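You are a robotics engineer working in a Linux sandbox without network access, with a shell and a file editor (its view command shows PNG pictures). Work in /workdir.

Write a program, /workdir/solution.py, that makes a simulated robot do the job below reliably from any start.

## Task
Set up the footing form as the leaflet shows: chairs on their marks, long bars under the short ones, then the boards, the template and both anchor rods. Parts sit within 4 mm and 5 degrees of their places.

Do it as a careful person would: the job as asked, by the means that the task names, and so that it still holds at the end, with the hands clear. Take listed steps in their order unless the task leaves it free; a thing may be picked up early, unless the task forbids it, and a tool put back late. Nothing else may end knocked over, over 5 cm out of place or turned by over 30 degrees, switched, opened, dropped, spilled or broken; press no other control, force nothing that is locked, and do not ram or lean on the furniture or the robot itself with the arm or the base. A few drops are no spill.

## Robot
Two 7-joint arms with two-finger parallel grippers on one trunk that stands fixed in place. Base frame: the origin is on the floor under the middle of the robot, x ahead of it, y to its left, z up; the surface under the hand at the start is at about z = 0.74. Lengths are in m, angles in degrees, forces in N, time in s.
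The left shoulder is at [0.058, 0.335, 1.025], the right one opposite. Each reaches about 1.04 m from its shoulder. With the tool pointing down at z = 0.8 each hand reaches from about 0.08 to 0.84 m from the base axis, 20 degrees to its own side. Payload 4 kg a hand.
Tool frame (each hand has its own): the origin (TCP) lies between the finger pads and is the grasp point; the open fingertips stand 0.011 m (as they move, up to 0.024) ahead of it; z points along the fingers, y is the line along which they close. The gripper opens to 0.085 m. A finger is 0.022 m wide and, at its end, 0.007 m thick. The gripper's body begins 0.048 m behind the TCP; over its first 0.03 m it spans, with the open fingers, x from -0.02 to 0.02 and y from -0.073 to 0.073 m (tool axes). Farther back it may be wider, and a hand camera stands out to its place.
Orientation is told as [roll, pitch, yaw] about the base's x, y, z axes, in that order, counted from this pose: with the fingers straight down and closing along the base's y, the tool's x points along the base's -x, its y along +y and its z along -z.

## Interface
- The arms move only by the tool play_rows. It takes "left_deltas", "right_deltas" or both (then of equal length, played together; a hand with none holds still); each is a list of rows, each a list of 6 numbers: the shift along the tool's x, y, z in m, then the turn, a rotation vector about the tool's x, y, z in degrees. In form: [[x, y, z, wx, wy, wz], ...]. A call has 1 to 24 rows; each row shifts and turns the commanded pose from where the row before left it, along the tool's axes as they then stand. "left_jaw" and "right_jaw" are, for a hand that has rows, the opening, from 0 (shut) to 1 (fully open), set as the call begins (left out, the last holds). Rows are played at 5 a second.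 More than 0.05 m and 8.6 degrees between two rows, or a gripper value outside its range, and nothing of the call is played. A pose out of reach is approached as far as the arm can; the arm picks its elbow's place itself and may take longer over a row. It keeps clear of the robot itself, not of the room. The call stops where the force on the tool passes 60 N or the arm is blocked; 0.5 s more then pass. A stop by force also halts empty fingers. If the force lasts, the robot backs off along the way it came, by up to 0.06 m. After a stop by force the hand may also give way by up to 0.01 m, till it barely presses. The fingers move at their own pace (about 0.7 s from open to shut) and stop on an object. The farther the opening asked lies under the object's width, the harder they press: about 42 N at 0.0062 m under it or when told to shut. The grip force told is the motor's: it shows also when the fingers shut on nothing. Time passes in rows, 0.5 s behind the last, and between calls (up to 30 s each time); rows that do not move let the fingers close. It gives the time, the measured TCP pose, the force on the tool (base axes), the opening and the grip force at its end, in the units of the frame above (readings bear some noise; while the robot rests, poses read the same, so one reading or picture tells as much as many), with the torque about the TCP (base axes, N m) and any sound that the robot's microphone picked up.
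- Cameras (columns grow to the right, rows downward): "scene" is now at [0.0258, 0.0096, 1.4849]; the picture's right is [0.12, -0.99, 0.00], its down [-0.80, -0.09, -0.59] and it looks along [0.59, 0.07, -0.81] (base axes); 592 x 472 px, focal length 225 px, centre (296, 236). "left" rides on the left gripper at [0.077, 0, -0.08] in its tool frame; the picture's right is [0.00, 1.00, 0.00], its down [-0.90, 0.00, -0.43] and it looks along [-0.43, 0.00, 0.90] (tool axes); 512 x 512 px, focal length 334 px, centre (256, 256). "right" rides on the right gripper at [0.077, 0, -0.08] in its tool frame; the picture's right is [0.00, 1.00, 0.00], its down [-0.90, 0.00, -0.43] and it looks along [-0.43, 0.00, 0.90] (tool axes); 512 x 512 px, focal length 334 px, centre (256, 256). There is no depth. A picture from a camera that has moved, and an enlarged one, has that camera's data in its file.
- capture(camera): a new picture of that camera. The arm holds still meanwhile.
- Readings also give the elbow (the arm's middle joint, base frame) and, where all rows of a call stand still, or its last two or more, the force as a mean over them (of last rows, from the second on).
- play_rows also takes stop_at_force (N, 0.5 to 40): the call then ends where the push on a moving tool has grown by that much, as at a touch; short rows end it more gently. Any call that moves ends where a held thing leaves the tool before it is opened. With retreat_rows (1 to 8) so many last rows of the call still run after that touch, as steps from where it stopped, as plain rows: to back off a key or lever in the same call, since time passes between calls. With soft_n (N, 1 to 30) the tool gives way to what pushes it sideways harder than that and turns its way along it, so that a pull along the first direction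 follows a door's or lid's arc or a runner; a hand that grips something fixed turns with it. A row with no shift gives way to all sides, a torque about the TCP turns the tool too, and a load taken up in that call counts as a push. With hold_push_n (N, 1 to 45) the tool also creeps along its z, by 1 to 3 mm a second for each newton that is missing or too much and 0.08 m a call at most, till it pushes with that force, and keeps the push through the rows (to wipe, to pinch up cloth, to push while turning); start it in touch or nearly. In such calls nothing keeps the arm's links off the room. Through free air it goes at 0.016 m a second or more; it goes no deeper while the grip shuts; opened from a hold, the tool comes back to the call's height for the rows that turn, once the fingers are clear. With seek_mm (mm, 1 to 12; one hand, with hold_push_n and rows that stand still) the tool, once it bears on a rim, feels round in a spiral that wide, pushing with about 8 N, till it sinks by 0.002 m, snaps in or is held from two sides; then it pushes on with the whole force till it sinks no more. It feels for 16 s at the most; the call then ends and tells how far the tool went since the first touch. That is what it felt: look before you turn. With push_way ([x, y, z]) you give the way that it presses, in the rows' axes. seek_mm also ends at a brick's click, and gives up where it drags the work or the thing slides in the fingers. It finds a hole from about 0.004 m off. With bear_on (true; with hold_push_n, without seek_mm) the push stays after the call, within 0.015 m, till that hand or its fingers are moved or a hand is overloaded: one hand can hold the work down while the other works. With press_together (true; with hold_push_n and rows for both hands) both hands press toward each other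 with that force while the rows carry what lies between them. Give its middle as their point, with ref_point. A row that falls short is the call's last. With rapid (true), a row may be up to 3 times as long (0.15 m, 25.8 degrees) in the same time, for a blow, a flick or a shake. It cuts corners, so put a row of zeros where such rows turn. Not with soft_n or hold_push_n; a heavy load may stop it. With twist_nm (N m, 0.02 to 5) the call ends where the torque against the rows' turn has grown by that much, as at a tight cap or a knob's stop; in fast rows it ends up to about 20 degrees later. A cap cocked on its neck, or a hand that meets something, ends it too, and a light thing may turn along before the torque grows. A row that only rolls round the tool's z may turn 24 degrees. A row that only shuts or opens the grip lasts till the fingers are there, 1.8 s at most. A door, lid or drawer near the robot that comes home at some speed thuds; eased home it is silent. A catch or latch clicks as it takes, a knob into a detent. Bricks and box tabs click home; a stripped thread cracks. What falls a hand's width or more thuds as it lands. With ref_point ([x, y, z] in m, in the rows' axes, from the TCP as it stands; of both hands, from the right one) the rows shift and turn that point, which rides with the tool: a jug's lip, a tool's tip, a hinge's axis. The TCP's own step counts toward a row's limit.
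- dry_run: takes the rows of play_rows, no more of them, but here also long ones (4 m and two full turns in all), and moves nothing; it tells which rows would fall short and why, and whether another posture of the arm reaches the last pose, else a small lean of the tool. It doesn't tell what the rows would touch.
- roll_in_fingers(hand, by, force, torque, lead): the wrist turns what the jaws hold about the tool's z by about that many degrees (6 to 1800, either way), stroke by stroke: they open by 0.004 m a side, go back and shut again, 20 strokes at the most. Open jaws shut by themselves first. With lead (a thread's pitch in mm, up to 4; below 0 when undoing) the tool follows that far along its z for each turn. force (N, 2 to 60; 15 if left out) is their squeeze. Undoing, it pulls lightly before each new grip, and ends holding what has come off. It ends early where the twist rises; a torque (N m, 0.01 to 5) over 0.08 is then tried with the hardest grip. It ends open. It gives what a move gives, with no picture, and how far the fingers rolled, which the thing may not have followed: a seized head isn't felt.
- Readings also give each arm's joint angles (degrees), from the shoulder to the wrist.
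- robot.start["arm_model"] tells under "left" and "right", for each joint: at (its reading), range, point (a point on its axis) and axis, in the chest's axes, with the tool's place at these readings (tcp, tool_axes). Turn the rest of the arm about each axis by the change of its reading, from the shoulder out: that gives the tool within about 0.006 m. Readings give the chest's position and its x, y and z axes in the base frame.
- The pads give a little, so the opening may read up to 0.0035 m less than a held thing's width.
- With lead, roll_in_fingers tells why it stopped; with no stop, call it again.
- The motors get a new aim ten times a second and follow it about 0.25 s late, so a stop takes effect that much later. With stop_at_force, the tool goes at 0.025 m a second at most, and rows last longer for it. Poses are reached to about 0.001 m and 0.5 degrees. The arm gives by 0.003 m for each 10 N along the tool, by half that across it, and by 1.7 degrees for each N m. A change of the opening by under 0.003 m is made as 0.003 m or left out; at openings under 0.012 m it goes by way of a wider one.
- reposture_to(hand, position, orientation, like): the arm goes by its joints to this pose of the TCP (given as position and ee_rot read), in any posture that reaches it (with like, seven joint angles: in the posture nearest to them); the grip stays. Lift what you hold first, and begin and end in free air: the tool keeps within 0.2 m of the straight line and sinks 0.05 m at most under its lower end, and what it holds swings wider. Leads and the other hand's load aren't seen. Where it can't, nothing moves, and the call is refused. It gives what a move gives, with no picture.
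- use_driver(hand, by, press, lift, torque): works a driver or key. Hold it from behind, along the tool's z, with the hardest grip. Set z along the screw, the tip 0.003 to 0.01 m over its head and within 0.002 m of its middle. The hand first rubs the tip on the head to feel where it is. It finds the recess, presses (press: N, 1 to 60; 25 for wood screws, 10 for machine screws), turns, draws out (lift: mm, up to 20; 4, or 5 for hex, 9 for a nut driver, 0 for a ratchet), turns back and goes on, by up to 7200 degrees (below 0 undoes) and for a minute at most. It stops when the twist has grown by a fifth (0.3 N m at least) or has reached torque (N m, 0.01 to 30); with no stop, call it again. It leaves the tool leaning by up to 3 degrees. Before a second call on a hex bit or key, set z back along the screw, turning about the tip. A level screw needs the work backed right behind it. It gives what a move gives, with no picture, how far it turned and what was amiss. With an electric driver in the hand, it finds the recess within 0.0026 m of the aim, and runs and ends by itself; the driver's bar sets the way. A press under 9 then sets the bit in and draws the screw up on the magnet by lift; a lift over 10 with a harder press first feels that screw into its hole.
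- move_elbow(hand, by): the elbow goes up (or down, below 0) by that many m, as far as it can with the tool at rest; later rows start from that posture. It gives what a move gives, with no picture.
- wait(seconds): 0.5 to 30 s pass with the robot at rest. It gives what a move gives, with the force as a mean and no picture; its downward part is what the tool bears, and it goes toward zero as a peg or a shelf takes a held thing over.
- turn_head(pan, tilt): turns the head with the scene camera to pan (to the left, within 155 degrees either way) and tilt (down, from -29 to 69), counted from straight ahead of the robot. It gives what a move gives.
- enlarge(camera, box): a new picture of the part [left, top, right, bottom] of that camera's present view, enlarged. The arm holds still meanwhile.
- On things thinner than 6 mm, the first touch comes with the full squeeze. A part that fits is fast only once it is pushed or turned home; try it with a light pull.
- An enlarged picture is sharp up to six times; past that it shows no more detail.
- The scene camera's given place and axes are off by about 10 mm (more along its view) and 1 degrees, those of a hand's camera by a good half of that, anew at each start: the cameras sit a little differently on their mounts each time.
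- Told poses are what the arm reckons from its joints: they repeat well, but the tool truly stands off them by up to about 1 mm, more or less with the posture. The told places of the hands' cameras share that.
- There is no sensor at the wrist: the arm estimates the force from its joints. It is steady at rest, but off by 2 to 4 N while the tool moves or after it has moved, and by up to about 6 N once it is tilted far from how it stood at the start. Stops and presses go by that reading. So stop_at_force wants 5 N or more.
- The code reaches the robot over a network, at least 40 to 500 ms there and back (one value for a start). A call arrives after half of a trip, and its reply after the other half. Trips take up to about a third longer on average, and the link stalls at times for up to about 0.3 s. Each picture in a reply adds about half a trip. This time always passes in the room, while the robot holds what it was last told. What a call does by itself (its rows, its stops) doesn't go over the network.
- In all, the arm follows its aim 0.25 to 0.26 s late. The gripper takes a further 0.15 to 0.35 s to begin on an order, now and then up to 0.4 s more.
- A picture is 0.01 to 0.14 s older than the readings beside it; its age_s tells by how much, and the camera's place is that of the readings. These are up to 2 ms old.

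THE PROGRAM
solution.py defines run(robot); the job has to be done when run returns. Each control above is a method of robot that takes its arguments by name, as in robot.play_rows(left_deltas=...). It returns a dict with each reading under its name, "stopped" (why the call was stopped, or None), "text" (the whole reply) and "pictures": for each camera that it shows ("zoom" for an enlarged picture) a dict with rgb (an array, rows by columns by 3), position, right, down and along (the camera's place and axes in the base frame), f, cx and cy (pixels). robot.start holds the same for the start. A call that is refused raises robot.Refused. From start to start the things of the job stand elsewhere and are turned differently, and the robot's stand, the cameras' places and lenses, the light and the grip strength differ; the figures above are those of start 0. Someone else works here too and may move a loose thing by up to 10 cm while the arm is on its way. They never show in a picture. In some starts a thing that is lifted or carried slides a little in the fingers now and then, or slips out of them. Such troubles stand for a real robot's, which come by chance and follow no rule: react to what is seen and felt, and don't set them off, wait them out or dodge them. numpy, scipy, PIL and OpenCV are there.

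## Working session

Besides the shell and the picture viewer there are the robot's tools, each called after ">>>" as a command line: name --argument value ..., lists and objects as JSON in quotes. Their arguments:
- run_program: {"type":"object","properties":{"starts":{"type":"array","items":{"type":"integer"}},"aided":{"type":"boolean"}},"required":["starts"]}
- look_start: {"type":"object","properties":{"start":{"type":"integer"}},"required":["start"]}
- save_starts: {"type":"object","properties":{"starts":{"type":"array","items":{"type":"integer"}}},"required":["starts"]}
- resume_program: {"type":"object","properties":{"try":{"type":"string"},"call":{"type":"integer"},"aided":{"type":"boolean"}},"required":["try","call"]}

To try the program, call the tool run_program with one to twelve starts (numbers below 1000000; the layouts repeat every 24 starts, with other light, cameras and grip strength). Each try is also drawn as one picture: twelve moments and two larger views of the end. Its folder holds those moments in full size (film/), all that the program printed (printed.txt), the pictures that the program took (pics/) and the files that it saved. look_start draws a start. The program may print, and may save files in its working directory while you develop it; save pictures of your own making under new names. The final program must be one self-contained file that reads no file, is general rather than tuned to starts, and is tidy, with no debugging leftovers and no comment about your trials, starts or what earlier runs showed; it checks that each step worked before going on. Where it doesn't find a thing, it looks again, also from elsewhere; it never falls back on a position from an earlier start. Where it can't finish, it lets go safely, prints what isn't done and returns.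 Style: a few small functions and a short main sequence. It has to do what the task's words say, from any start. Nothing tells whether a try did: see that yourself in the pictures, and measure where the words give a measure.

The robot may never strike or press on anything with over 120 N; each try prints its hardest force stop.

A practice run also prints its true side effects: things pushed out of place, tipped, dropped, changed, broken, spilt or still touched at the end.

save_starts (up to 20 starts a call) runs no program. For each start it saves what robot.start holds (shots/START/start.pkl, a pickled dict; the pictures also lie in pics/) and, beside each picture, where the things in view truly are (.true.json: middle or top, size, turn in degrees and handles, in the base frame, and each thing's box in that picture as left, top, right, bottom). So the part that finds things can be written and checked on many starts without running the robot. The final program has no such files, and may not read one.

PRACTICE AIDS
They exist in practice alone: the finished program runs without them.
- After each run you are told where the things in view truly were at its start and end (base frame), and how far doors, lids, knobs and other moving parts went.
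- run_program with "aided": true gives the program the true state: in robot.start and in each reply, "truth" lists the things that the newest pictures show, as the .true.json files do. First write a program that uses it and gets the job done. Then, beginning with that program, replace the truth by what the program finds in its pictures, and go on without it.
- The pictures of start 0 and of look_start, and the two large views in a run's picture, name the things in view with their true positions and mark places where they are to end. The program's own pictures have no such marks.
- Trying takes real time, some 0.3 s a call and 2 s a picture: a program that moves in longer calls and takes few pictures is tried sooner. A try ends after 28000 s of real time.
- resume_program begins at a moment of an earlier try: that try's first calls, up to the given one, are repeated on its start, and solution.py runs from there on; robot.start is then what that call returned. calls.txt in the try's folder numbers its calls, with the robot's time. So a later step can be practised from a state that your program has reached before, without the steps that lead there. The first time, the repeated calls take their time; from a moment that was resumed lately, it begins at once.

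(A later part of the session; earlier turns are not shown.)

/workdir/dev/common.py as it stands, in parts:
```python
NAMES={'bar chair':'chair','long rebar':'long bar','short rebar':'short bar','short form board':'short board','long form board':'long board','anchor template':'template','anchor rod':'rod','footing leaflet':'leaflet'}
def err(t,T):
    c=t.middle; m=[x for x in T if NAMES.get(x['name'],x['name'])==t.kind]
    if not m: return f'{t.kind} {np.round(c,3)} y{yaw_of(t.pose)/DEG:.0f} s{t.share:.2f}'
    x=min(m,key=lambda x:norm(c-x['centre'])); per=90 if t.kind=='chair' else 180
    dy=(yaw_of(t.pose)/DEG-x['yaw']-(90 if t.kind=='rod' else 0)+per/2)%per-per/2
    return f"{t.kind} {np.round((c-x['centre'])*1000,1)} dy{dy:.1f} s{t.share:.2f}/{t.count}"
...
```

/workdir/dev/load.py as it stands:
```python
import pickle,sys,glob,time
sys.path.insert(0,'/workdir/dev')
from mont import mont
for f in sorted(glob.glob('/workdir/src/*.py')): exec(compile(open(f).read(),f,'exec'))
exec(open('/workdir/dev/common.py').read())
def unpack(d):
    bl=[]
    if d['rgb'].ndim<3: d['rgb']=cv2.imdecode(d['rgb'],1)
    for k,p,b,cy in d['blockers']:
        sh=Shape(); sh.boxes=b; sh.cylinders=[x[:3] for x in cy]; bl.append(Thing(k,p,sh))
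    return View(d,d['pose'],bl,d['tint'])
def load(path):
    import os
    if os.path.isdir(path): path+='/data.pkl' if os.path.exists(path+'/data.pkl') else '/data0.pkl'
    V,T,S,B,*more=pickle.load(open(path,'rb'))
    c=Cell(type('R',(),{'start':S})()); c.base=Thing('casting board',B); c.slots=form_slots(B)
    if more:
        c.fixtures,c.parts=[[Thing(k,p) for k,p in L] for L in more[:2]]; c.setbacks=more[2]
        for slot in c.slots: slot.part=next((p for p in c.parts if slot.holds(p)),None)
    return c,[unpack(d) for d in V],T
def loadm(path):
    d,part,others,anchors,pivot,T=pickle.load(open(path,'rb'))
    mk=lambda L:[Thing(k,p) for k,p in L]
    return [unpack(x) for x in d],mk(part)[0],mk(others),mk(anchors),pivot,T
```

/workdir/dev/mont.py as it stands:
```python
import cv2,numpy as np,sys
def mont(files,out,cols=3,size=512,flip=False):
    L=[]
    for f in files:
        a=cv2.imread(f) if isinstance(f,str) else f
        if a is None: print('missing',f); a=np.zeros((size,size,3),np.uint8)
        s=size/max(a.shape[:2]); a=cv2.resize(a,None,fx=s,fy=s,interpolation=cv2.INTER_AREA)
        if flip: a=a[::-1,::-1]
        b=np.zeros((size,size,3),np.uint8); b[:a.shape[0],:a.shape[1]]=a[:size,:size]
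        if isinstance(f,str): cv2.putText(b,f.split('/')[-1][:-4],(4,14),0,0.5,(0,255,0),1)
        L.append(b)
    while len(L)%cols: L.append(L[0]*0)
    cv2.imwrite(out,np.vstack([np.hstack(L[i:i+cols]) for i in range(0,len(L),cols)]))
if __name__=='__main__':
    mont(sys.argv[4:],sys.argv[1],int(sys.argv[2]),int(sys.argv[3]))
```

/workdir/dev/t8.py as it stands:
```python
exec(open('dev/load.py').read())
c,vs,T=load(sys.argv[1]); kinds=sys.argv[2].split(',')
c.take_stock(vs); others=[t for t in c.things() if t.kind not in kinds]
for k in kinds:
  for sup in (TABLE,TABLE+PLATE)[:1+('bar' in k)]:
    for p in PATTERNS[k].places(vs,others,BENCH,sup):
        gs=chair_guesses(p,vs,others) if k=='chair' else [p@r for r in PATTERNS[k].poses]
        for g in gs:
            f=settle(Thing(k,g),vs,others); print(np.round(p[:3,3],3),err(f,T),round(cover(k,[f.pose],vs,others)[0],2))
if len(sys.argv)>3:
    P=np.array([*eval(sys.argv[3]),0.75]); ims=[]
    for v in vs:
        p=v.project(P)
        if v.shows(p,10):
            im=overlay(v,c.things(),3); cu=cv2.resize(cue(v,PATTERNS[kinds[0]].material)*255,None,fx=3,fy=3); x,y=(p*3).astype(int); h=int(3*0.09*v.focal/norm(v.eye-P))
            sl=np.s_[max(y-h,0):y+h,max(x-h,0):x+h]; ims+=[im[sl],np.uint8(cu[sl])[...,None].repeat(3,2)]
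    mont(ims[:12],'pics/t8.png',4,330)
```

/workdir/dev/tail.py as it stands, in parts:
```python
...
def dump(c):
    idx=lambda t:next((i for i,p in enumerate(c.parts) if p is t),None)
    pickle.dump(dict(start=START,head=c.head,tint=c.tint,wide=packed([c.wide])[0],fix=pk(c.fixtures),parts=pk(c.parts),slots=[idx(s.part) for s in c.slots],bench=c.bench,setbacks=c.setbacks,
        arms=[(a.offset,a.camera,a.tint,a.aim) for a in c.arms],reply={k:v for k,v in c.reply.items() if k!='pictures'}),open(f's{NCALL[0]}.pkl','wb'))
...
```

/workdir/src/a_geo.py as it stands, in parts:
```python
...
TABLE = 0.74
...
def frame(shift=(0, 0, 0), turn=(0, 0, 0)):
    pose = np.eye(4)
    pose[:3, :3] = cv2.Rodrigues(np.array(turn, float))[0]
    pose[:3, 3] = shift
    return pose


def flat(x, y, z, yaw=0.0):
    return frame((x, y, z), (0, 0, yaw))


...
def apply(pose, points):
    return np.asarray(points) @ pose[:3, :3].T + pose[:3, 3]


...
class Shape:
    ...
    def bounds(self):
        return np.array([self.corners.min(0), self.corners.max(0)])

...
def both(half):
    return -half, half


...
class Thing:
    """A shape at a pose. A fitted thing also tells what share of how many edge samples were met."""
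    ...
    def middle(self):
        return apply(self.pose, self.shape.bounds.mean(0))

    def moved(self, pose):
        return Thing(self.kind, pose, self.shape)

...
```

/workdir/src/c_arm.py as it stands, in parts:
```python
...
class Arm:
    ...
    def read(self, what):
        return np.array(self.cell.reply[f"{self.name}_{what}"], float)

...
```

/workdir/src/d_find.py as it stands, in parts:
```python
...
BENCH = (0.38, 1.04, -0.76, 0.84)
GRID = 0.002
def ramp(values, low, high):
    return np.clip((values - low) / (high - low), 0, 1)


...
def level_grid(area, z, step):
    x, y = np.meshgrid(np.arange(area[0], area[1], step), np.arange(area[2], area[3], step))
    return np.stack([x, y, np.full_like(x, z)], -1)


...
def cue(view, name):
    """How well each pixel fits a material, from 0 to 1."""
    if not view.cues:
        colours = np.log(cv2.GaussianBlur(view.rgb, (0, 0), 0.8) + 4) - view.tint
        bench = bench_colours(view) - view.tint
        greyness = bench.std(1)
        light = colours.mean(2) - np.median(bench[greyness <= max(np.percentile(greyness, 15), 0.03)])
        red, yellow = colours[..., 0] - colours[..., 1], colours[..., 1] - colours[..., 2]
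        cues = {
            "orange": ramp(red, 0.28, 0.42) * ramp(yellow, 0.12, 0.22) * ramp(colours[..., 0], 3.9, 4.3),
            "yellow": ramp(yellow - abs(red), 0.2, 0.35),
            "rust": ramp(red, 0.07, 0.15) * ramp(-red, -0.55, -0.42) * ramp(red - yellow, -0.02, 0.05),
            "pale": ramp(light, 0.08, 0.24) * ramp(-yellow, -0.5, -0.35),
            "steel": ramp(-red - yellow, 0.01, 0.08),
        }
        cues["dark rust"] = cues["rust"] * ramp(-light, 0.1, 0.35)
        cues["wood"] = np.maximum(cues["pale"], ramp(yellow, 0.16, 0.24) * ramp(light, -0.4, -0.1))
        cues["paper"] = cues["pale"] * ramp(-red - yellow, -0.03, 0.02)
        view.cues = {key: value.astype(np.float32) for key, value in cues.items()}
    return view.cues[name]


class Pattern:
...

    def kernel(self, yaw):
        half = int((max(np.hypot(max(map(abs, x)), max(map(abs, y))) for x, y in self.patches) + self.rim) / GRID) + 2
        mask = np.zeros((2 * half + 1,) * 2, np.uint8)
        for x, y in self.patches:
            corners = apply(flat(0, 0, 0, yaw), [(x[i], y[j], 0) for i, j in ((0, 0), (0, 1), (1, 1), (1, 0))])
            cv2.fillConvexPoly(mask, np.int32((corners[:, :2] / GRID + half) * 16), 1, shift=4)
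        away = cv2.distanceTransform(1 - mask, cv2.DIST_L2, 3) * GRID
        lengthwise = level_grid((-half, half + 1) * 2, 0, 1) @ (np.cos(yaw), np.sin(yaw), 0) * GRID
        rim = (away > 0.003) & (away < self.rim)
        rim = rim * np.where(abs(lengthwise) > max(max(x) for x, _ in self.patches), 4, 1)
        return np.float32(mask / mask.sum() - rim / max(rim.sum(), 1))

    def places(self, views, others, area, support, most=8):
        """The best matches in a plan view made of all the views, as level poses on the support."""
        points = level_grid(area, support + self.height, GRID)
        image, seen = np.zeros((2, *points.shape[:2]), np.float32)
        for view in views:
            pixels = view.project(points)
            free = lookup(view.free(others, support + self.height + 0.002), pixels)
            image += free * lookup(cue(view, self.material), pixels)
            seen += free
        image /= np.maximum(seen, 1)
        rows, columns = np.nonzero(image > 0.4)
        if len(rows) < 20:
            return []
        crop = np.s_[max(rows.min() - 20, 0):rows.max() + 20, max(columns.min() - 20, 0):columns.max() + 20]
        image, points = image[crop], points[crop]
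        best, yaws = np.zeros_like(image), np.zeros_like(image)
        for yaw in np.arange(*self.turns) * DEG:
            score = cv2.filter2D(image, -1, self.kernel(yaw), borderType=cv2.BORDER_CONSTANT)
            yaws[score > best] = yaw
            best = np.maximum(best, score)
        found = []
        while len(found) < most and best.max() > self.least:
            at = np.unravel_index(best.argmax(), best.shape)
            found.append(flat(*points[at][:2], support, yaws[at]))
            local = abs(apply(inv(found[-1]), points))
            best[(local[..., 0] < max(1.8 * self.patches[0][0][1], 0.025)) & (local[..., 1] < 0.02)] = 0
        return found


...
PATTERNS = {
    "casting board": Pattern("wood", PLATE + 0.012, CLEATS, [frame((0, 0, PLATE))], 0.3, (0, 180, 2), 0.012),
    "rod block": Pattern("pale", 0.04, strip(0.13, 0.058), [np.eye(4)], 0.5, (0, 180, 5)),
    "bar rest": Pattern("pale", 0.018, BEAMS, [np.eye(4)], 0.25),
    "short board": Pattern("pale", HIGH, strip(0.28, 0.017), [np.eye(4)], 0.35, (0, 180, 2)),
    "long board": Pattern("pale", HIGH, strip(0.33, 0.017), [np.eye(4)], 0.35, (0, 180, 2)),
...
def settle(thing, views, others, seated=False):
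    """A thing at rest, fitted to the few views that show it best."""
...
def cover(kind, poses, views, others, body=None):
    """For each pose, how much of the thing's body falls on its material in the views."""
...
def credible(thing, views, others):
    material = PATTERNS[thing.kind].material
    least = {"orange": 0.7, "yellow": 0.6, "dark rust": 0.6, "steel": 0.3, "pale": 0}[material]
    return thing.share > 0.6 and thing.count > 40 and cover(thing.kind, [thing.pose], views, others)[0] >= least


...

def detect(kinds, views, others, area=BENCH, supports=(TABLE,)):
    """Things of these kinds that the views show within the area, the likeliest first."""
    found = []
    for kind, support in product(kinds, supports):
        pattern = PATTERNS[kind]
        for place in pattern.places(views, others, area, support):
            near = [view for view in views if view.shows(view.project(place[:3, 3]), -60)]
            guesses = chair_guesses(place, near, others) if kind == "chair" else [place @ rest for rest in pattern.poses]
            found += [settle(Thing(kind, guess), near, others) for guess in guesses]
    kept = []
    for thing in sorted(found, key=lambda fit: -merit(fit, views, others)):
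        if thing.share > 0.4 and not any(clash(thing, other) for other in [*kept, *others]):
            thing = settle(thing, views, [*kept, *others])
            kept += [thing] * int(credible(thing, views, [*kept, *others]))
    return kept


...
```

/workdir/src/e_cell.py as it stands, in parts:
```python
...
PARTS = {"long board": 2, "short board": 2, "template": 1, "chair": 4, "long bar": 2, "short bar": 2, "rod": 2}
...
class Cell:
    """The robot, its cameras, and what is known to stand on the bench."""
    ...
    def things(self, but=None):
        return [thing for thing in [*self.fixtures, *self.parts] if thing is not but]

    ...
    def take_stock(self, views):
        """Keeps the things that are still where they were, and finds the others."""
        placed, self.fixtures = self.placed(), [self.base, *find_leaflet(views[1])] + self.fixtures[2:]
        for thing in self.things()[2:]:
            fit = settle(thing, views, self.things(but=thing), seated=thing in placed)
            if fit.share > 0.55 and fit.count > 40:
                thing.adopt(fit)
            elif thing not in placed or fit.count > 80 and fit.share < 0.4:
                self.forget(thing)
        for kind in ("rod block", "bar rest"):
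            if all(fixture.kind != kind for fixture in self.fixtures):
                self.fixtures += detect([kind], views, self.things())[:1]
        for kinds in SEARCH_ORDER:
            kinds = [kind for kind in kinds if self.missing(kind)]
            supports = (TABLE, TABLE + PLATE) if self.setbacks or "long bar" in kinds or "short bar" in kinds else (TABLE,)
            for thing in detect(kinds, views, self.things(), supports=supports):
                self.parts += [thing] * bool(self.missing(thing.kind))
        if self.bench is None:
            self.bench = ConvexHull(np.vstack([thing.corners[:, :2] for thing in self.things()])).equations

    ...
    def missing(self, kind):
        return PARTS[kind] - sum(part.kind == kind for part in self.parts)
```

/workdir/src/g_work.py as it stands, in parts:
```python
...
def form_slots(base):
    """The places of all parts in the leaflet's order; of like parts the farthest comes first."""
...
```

View /workdir/pics/t8.png

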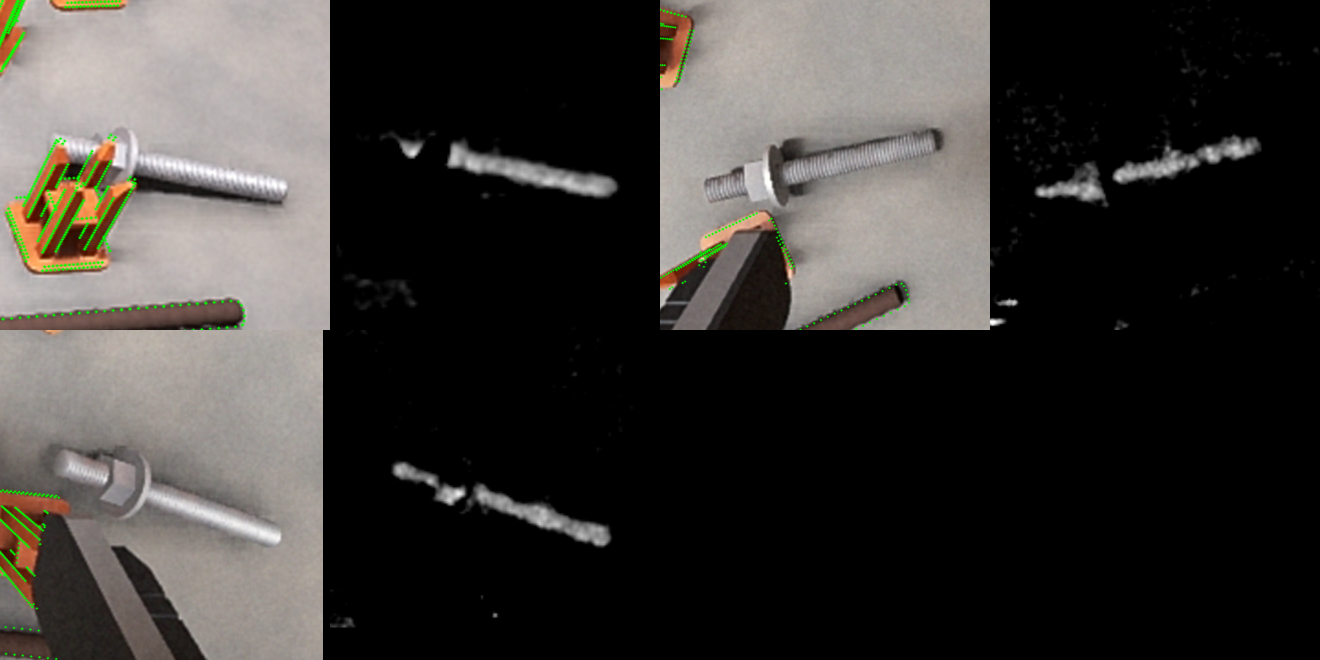

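```bash
cd /workdir && python3 - <<'EOF'
p='src/d_find.py'; s=open(p).read()
s=s.replace('"steel": ramp(-red - yellow, 0.01, 0.08)','"steel": ramp(-red - yellow, 0.01, 0.06)')
s=s.replace('''    def kernel(self, yaw):''','''    def kernel(self, yaw, side):
        """The patches less their rim: all of it, or on one side alone."""''')
s=s.replace('''        lengthwise = level_grid((-half, half + 1) * 2, 0, 1) @ (np.cos(yaw), np.sin(yaw), 0) * GRID
        rim = (away > 0.003) & (away < self.rim)
        rim = rim * np.where(abs(lengthwise) > max(max(x) for x, _ in self.patches), 4, 1)
''','''        local = apply(flat(0, 0, 0, -yaw), level_grid((-half, half + 1) * 2, 0, 1) * GRID)
        rim = (away > 0.003) & (away < self.rim) & (side * local[..., 1] >= 0)
        rim = rim * np.where(abs(local[..., 0]) > max(max(x) for x, _ in self.patches), 4, 1)
''')
s=s.replace('''            score = cv2.filter2D(image, -1, self.kernel(yaw), borderType=cv2.BORDER_CONSTANT)
''','''            score = np.min([cv2.filter2D(image, -1, self.kernel(yaw, side), borderType=cv2.BORDER_CONSTANT)
                            for side in (both(1) if self.material == "steel" else [0])], 0)
''')
s=s.replace('''"steel": 0.3, "pale": 0}[material]
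    return thing.share > 0.6 and thing.count > 40 and cover(thing.kind, [thing.pose], views, others)[0] >= least''','''"steel": 0.15, "pale": 0}[material]
    return thing.share > 0.65 and thing.count > 40 and cover(thing.kind, [thing.pose], views, others)[0] >= least''')
open(p,'w').write(s)
EOF
python3 dev/t8.py runs/013_start57 rod | head -12 &  python3 dev/t8.py runs/013_start60 "short board,long board" 0.636,0.336 > /tmp/b.txt; wait; cat /tmp/b.txt
```

```text
[ 0.836 -0.178  0.74 ] rod [ 1.6 -1.1  0.4] dy1.8 s0.58/419 0.49
[ 0.836 -0.178  0.74 ] rod [0.1 1.6 0.1] dy-1.0 s0.91/454 0.55
[0.894 0.086 0.74 ] rod [ 61.5 264.7  -5. ] dy-15.0 s0.42/360 0.91
[0.894 0.086 0.74 ] rod [5.760e+01 2.613e+02 1.000e-01] dy-14.7 s0.43/363 0.88
[0.944 0.812 0.74 ] rod [1.103e+02 9.943e+02 1.000e-01] dy38.6 s0.33/78 0.63
[0.944 0.812 0.74 ] rod [1.124e+02 9.883e+02 1.000e-01] dy41.9 s0.45/78 0.57
[ 0.89  -0.232  0.74 ] rod [ 48.6 -54.3   0.1] dy-16.5 s0.56/480 0.48
[ 0.89  -0.232  0.74 ] rod [ 52.9 -63.3   0.1] dy-11.9 s0.43/481 0.74
[0.574 0.798 0.74 ] rod [-2.706e+02  9.747e+02  1.000e-01] dy37.2 s0.11/121 0.81
[0.574 0.798 0.74 ] rod [-2.589e+02  9.763e+02  1.000e-01] dy24.7 s0.21/129 0.84
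[0.736 0.8   0.74 ] rod [-1.009e+02  9.700e+02  1.000e-01] dy-50.2 s0.21/79 0.73
[0.736 0.8   0.74 ] rod [-9.740e+01  9.773e+02  1.000e-01] dy-53.0 s0.26/65 0.78
[0.75  0.438 0.74 ] short board [98.7 51.4  0.4] dy-5.2 s0.49/952 0.36
[0.65  0.386 0.74 ] short board [ 0.4 -0.3  0.4] dy-0.0 s0.75/940 0.21
[0.622 0.48  0.74 ] short board [-27.   95.3   0.4] dy-2.9 s0.63/871 0.46
[0.598 0.336 0.74 ] short board [-40.9   0.8   0.4] dy-0.4 s0.58/964 0.18
[ 0.898 -0.006  0.74 ] short board [ 263.6 -343.1    0.5] dy-0.1 s0.29/533 0.52
[0.9   0.014 0.74 ] short board [ 266.4 -321.3    0.4] dy-10.2 s0.17/607 0.48
[0.45 0.03 0.74] short board [-188.2 -305.     0.4] dy88.1 s0.26/563 0.06
[0.91  0.186 0.74 ] short board [ 274.  -150.     0.4] dy-90.0 s0.00/0 0.92
[0.724 0.438 0.74 ] long board [-0.2 -0.3  0.1] dy-0.2 s0.79/940 0.35
[0.646 0.482 0.74 ] long board [0.8 0.2 0.1] dy0.1 s0.86/830 0.44
[0.654 0.386 0.74 ] long board [-71.8 -51.3   0. ] dy4.9 s0.43/982 0.19
[0.66  0.336 0.74 ] long board [-6.410e+01 -1.019e+02  1.000e-01] dy-0.4 s0.59/1094 0.2
[ 0.882 -0.006  0.74 ] long board [ 1.531e+02 -4.452e+02  1.000e-01] dy-0.2 s0.25/542 0.46
```

```bash
cd /workdir && python3 - <<'EOF'
p='src/d_find.py'; s=open(p).read()
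s=s.replace('''def detect(kinds,''','''def best_along(thing, views, others):
    """A board also fits fairly well when it is shifted along itself, so its place is searched for."""
    best = settle(thing, views, others)
    for shift in (-0.015, 0.015, -0.03, 0.03, -0.045, 0.045, -0.06, 0.06):
        if best.share < 0.75 and thing.kind in ("short board", "long board", "template"):
            fit = settle(thing.moved(thing.pose @ frame((shift, 0, 0))), views, others)
            best = fit if fit.share > best.share + 0.03 else best
    return best


def detect(kinds,''')
s=s.replace('''            thing = settle(thing, views, [*kept, *others])
''','''            thing = best_along(thing, views, [*kept, *others])
''')
s=s.replace('''def detect(kinds, views, others, area=BENCH, supports=(TABLE,)):
    """Things of these kinds that the views show within the area, the likeliest first."""''','''def detect(kinds, views, others, most, supports=(TABLE,)):
    """Up to so many things of these kinds that the views show, the likeliest first."""''')
s=s.replace("pattern.places(views, others, area, support)","pattern.places(views, others, BENCH, support)")
s=s.replace("        if thing.share > 0.4 and not any(clash","        if len(kept) < most and thing.share > 0.4 and not any(clash")
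open(p,'w').write(s)
p='src/e_cell.py'; s=open(p).read()
s=s.replace("self.fixtures += detect([kind], views, self.things())[:1]","self.fixtures += detect([kind], views, self.things(), 1)")
s=s.replace("detect(kinds, views, self.things(), supports=supports)","detect(kinds, views, self.things(), sum(map(self.missing, kinds)), supports)")
open(p,'w').write(s)
EOF
cat > dev/stock.py <<'EOF'
# caches the stock of each survey
exec(open('dev/load.py').read())
import os
os.makedirs('stock',exist_ok=True)
for path in sys.argv[1:]:
    c,vs,T=load(path); t0=time.time(); c.take_stock(vs); print(path,f'{time.time()-t0:.0f}s',f'min share {min(t.share for t in c.parts):.2f}')
    for t in c.parts:
        e=min([norm(t.middle[:2]-x['centre'][:2]) for x in T if NAMES.get(x['name'])==t.kind] or [0])
        if e>0.004 or t.share<0.7: print('  ?',err(t,T))
    if len(c.parts)<15 or len(c.fixtures)<4: print('  MISSING',[k for k in PARTS if c.missing(k)],[f.kind for f in c.fixtures]); continue
    pk=lambda L:[(t.kind,t.pose) for t in L]
    pickle.dump((c.robot.start,pk(c.fixtures),pk(c.parts),c.bench),open(f"stock/{int(path.split('start')[1].split('/')[0])%24}.pkl",'wb'))
EOF
cat >> dev/load.py <<'EOF'
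def stock(n):
    S,F,P,B=pickle.load(open(f'/workdir/stock/{n}.pkl','rb')); c=Cell(type('R',(),{'start':S})())
    c.fixtures,c.parts=[[Thing(k,p) for k,p in L] for L in (F,P)]; c.base=c.fixtures[0]; c.slots=form_slots(c.base.pose); c.bench=B
    return c
EOF
export OMP_NUM_THREADS=1 OPENBLAS_NUM_THREADS=1; python3 dev/stock.py runs/013_start5[0-3] runs/013_start55 runs/009_start38 runs/011_start30 > /tmp/a.txt 2>&1 &
python3 dev/stock.py runs/013_start5[6-9] runs/013_start60 runs/012_start2[45] > /tmp/b.txt 2>&1; wait; cat /tmp/a.txt /tmp/b.txt
```

```text
runs/013_start50 15s min share 0.74
runs/013_start51 16s min share 0.81
runs/013_start52 16s min share 0.82
runs/013_start53 16s min share 0.82
runs/013_start55 15s min share 0.67
  ? rod [ 7.3 -8.9 -1.7] dy-0.2 s0.67/485
runs/009_start38 15s min share 0.75
runs/011_start30 15s min share 0.75
runs/013_start56 15s min share 0.83
runs/013_start57 17s min share 0.79
  MISSING ['rod'] ['casting board', 'leaflet', 'rod block', 'bar rest']
runs/013_start58 17s min share 0.89
runs/013_start59 16s min share 0.83
runs/013_start60 16s min share 0.73
runs/012_start24 15s min share 0.73
runs/012_start25 14s min share 0.80
```

```bash
cd /workdir && python3 dev/t8.py runs/013_start55 rod | head -6 & python3 dev/t8.py runs/013_start57 rod 0.508,-0.599 >/dev/null; wait
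```

```text
[ 0.914 -0.108  0.74 ] rod [251.6 285.8  -2.3] dy-19.8 s0.64/301 0.66
[ 0.914 -0.108  0.74 ] rod [251.9 288.   -2.5] dy-23.2 s0.62/281 0.85
[0.888 0.016 0.74 ] rod [223.2 410.8  -1.7] dy-21.2 s0.54/382 0.77
[0.888 0.016 0.74 ] rod [224.5 410.7  -2. ] dy-23.2 s0.58/379 0.79
[ 0.594 -0.416  0.74 ] rod [-0.3  0.1  0.1] dy-0.6 s0.88/471 0.56
[ 0.594 -0.416  0.74 ] rod [ 0.3  1.1 -2.8] dy-2.6 s0.52/438 0.44
```

View /workdir/pics/t8.png

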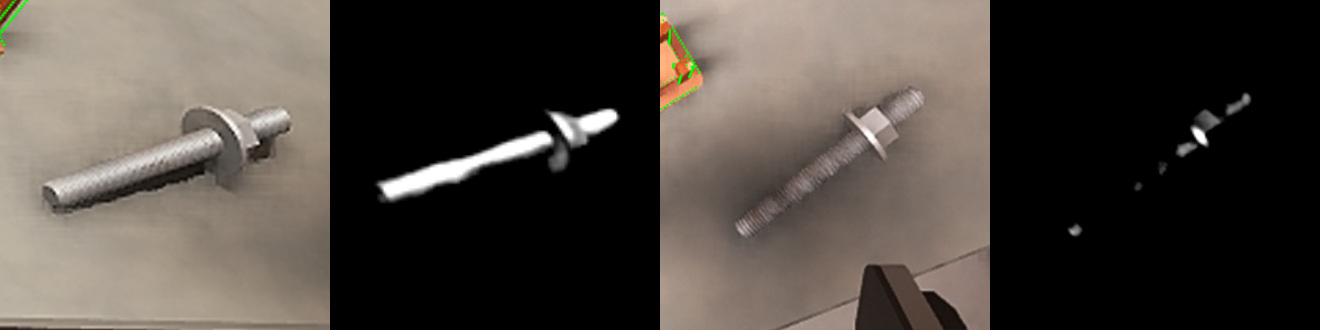

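```bash
cd /workdir && python3 - <<'EOF'
p='src/d_find.py'; s=open(p).read()
s=s.replace('''"steel": ramp(-red - yellow, 0.01, 0.06),''','''"steel": ramp(blue - (cv2.medianBlur(np.uint8(np.clip(128 + 250 * blue, 0, 255)), 51) - 127.5) / 250, 0.015, 0.06),''')
s=s.replace('''        red, yellow = colours[..., 0] - colours[..., 1], colours[..., 1] - colours[..., 2]
''','''        red, yellow = colours[..., 0] - colours[..., 1], colours[..., 1] - colours[..., 2]
        blue = -red - yellow
''')
s=s.replace('ramp(-red - yellow, -0.03, 0.02)','ramp(blue, -0.03, 0.02)')
s=s.replace('''    """A board also fits fairly well when it is shifted along itself, so its place is searched for."""''','''    """A long thing also fits fairly well when it is shifted along itself, so its place is searched for."""''')
s=s.replace('''    for shift in (-0.015, 0.015, -0.03, 0.03, -0.045, 0.045, -0.06, 0.06):
        if best.share < 0.75 and thing.kind in ("short board", "long board", "template"):
''','''    for shift in np.array((-1, 1, -2, 2, -3, 3, -4, 4)) * np.ptp(thing.shape.bounds[:, 0]) / 20:
        if best.share < 0.78 and thing.kind in ("short board", "long board", "template", "rod"):
''')
s=s.replace('''    material = PATTERNS[thing.kind].material
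    least = {"orange": 0.7, "yellow": 0.6, "dark rust": 0.6, "steel": 0.15, "pale": 0}[material]
    return thing.share > 0.65 and thing.count > 40 and cover(thing.kind, [thing.pose], views, others)[0] >= least''','''    share, covered = {"orange": (0.6, 0.7), "yellow": (0.6, 0.6), "dark rust": (0.6, 0.6), "steel": (0.72, 0.15),
                      "pale": (0.63, 0)}[PATTERNS[thing.kind].material]
    return thing.share > share and thing.count > 40 and cover(thing.kind, [thing.pose], views, others)[0] >= covered''')
open(p,'w').write(s)
EOF
python3 dev/t8.py runs/013_start55 rod | cut -c1-90 | awk 'NR%2' & python3 dev/t8.py runs/013_start57 rod 0.508,-0.599 | cut -c1-90 > /tmp/b.txt; wait; head -8 /tmp/b.txt
export OMP_NUM_THREADS=1 OPENBLAS_NUM_THREADS=1; python3 dev/stock.py runs/013_start5[0-3] runs/013_start55 runs/009_start38 runs/011_start30 > /tmp/a.txt 2>&1 &
python3 dev/stock.py runs/013_start5[6-9] runs/013_start60 runs/012_start2[45] > /tmp/b.txt 2>&1; wait; cat /tmp/a.txt /tmp/b.txt
```

```text
[ 0.902 -0.06   0.74 ] rod [2.412e+02 3.325e+02 1.000e-01] dy-20.4 s0.64/352 0.63
[ 0.592 -0.416  0.74 ] rod [-0.3  0.1  0.1] dy-0.6 s0.88/471 0.7
[0.862 0.138 0.74 ] rod [2.013e+02 5.319e+02 1.000e-01] dy-26.8 s0.46/328 0.76
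[ 0.428 -0.234  0.74 ] rod [-167.8  180.2    1.3] dy69.8 s0.50/389 0.66
[0.406 0.79  0.74 ] rod [-2.4770e+02  1.1934e+03  1.0000e-01] dy-63.7 s0.42/83 0.54
[0.724 0.294 0.74 ] rod [6.09e+01 6.88e+02 1.00e-01] dy54.7 s0.50/435 0.91
[ 0.674 -0.408  0.74 ] rod [ 11.4 -14.9   1. ] dy-0.0 s0.59/491 0.54
[0.54  0.462 0.74 ] rod [-1.217e+02  8.583e+02  1.000e-01] dy35.7 s0.41/124 0.55
[ 0.836 -0.18   0.74 ] rod [ 1.1 -3.4  2.4] dy0.3 s0.62/421 0.57
[ 0.836 -0.18   0.74 ] rod [0.1 1.6 0.1] dy-1.0 s0.91/454 0.67
[ 0.878 -0.168  0.74 ] rod [49.  10.6 -2.2] dy-15.5 s0.63/413 0.59
[ 0.878 -0.168  0.74 ] rod [49.6  5.4  0.1] dy-17.7 s0.65/454 0.46
[0.704 0.112 0.74 ] rod [-1.321e+02  2.914e+02  1.000e-01] dy78.0 s0.50/219 0.9
[0.704 0.112 0.74 ] rod [-1.282e+02  2.888e+02  1.000e-01] dy72.7 s0.55/228 0.88
[0.556 0.112 0.74 ] rod [-276.3  292.7   -2. ] dy81.6 s0.48/140 0.78
[0.556 0.112 0.74 ] rod [-272.6  286.7   -2.6] dy76.0 s0.38/155 0.69
runs/013_start50 14s min share 0.75
runs/013_start51 13s min share 0.81
runs/013_start52 14s min share 0.83
runs/013_start53 15s min share 0.82
runs/013_start55 14s min share 0.76
  ? rod [246.1 318.9  -3.1] dy-21.2 s0.76/309
runs/009_start38 14s min share 0.75
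runs/011_start30 15s min share 0.75
runs/013_start56 13s min share 0.83
runs/013_start57 13s min share 0.79
runs/013_start58 14s min share 0.89
runs/013_start59 16s min share 0.83
runs/013_start60 14s min share 0.73
runs/012_start24 16s min share 0.73
runs/012_start25 14s min share 0.80
```

```bash
cd /workdir && wc -l src/*.py dev/*.py && cat dev/build.sh
```

```text
   397 src/a_geo.py
   173 src/b_view.py
   156 src/c_arm.py
   307 src/d_find.py
   177 src/e_cell.py
   169 src/f_plan.py
   382 src/g_work.py
    37 dev/base.py
    28 dev/collect.py
     6 dev/collect2.py
    21 dev/common.py
    27 dev/kin.py
    28 dev/load.py
    13 dev/m1.py
    12 dev/m2.py
    30 dev/m3.py
    76 dev/meas.py
    15 dev/mont.py
    12 dev/stock.py
    17 dev/t1.py
     6 dev/t10.py
    28 dev/t11.py
    13 dev/t2.py
    33 dev/t3.py
    13 dev/t4.py
    12 dev/t5.py
    20 dev/t6.py
    22 dev/t7.py
    17 dev/t8.py
    24 dev/t9.py
   105 dev/tail.py
  2376 total
#!/bin/sh
cd /workdir && cat src/*.py "$@" > solution.py && python3 -m pyflakes solution.py 2>/dev/null; python3 -c "import ast;ast.parse(open('/workdir/solution.py').read())"
```

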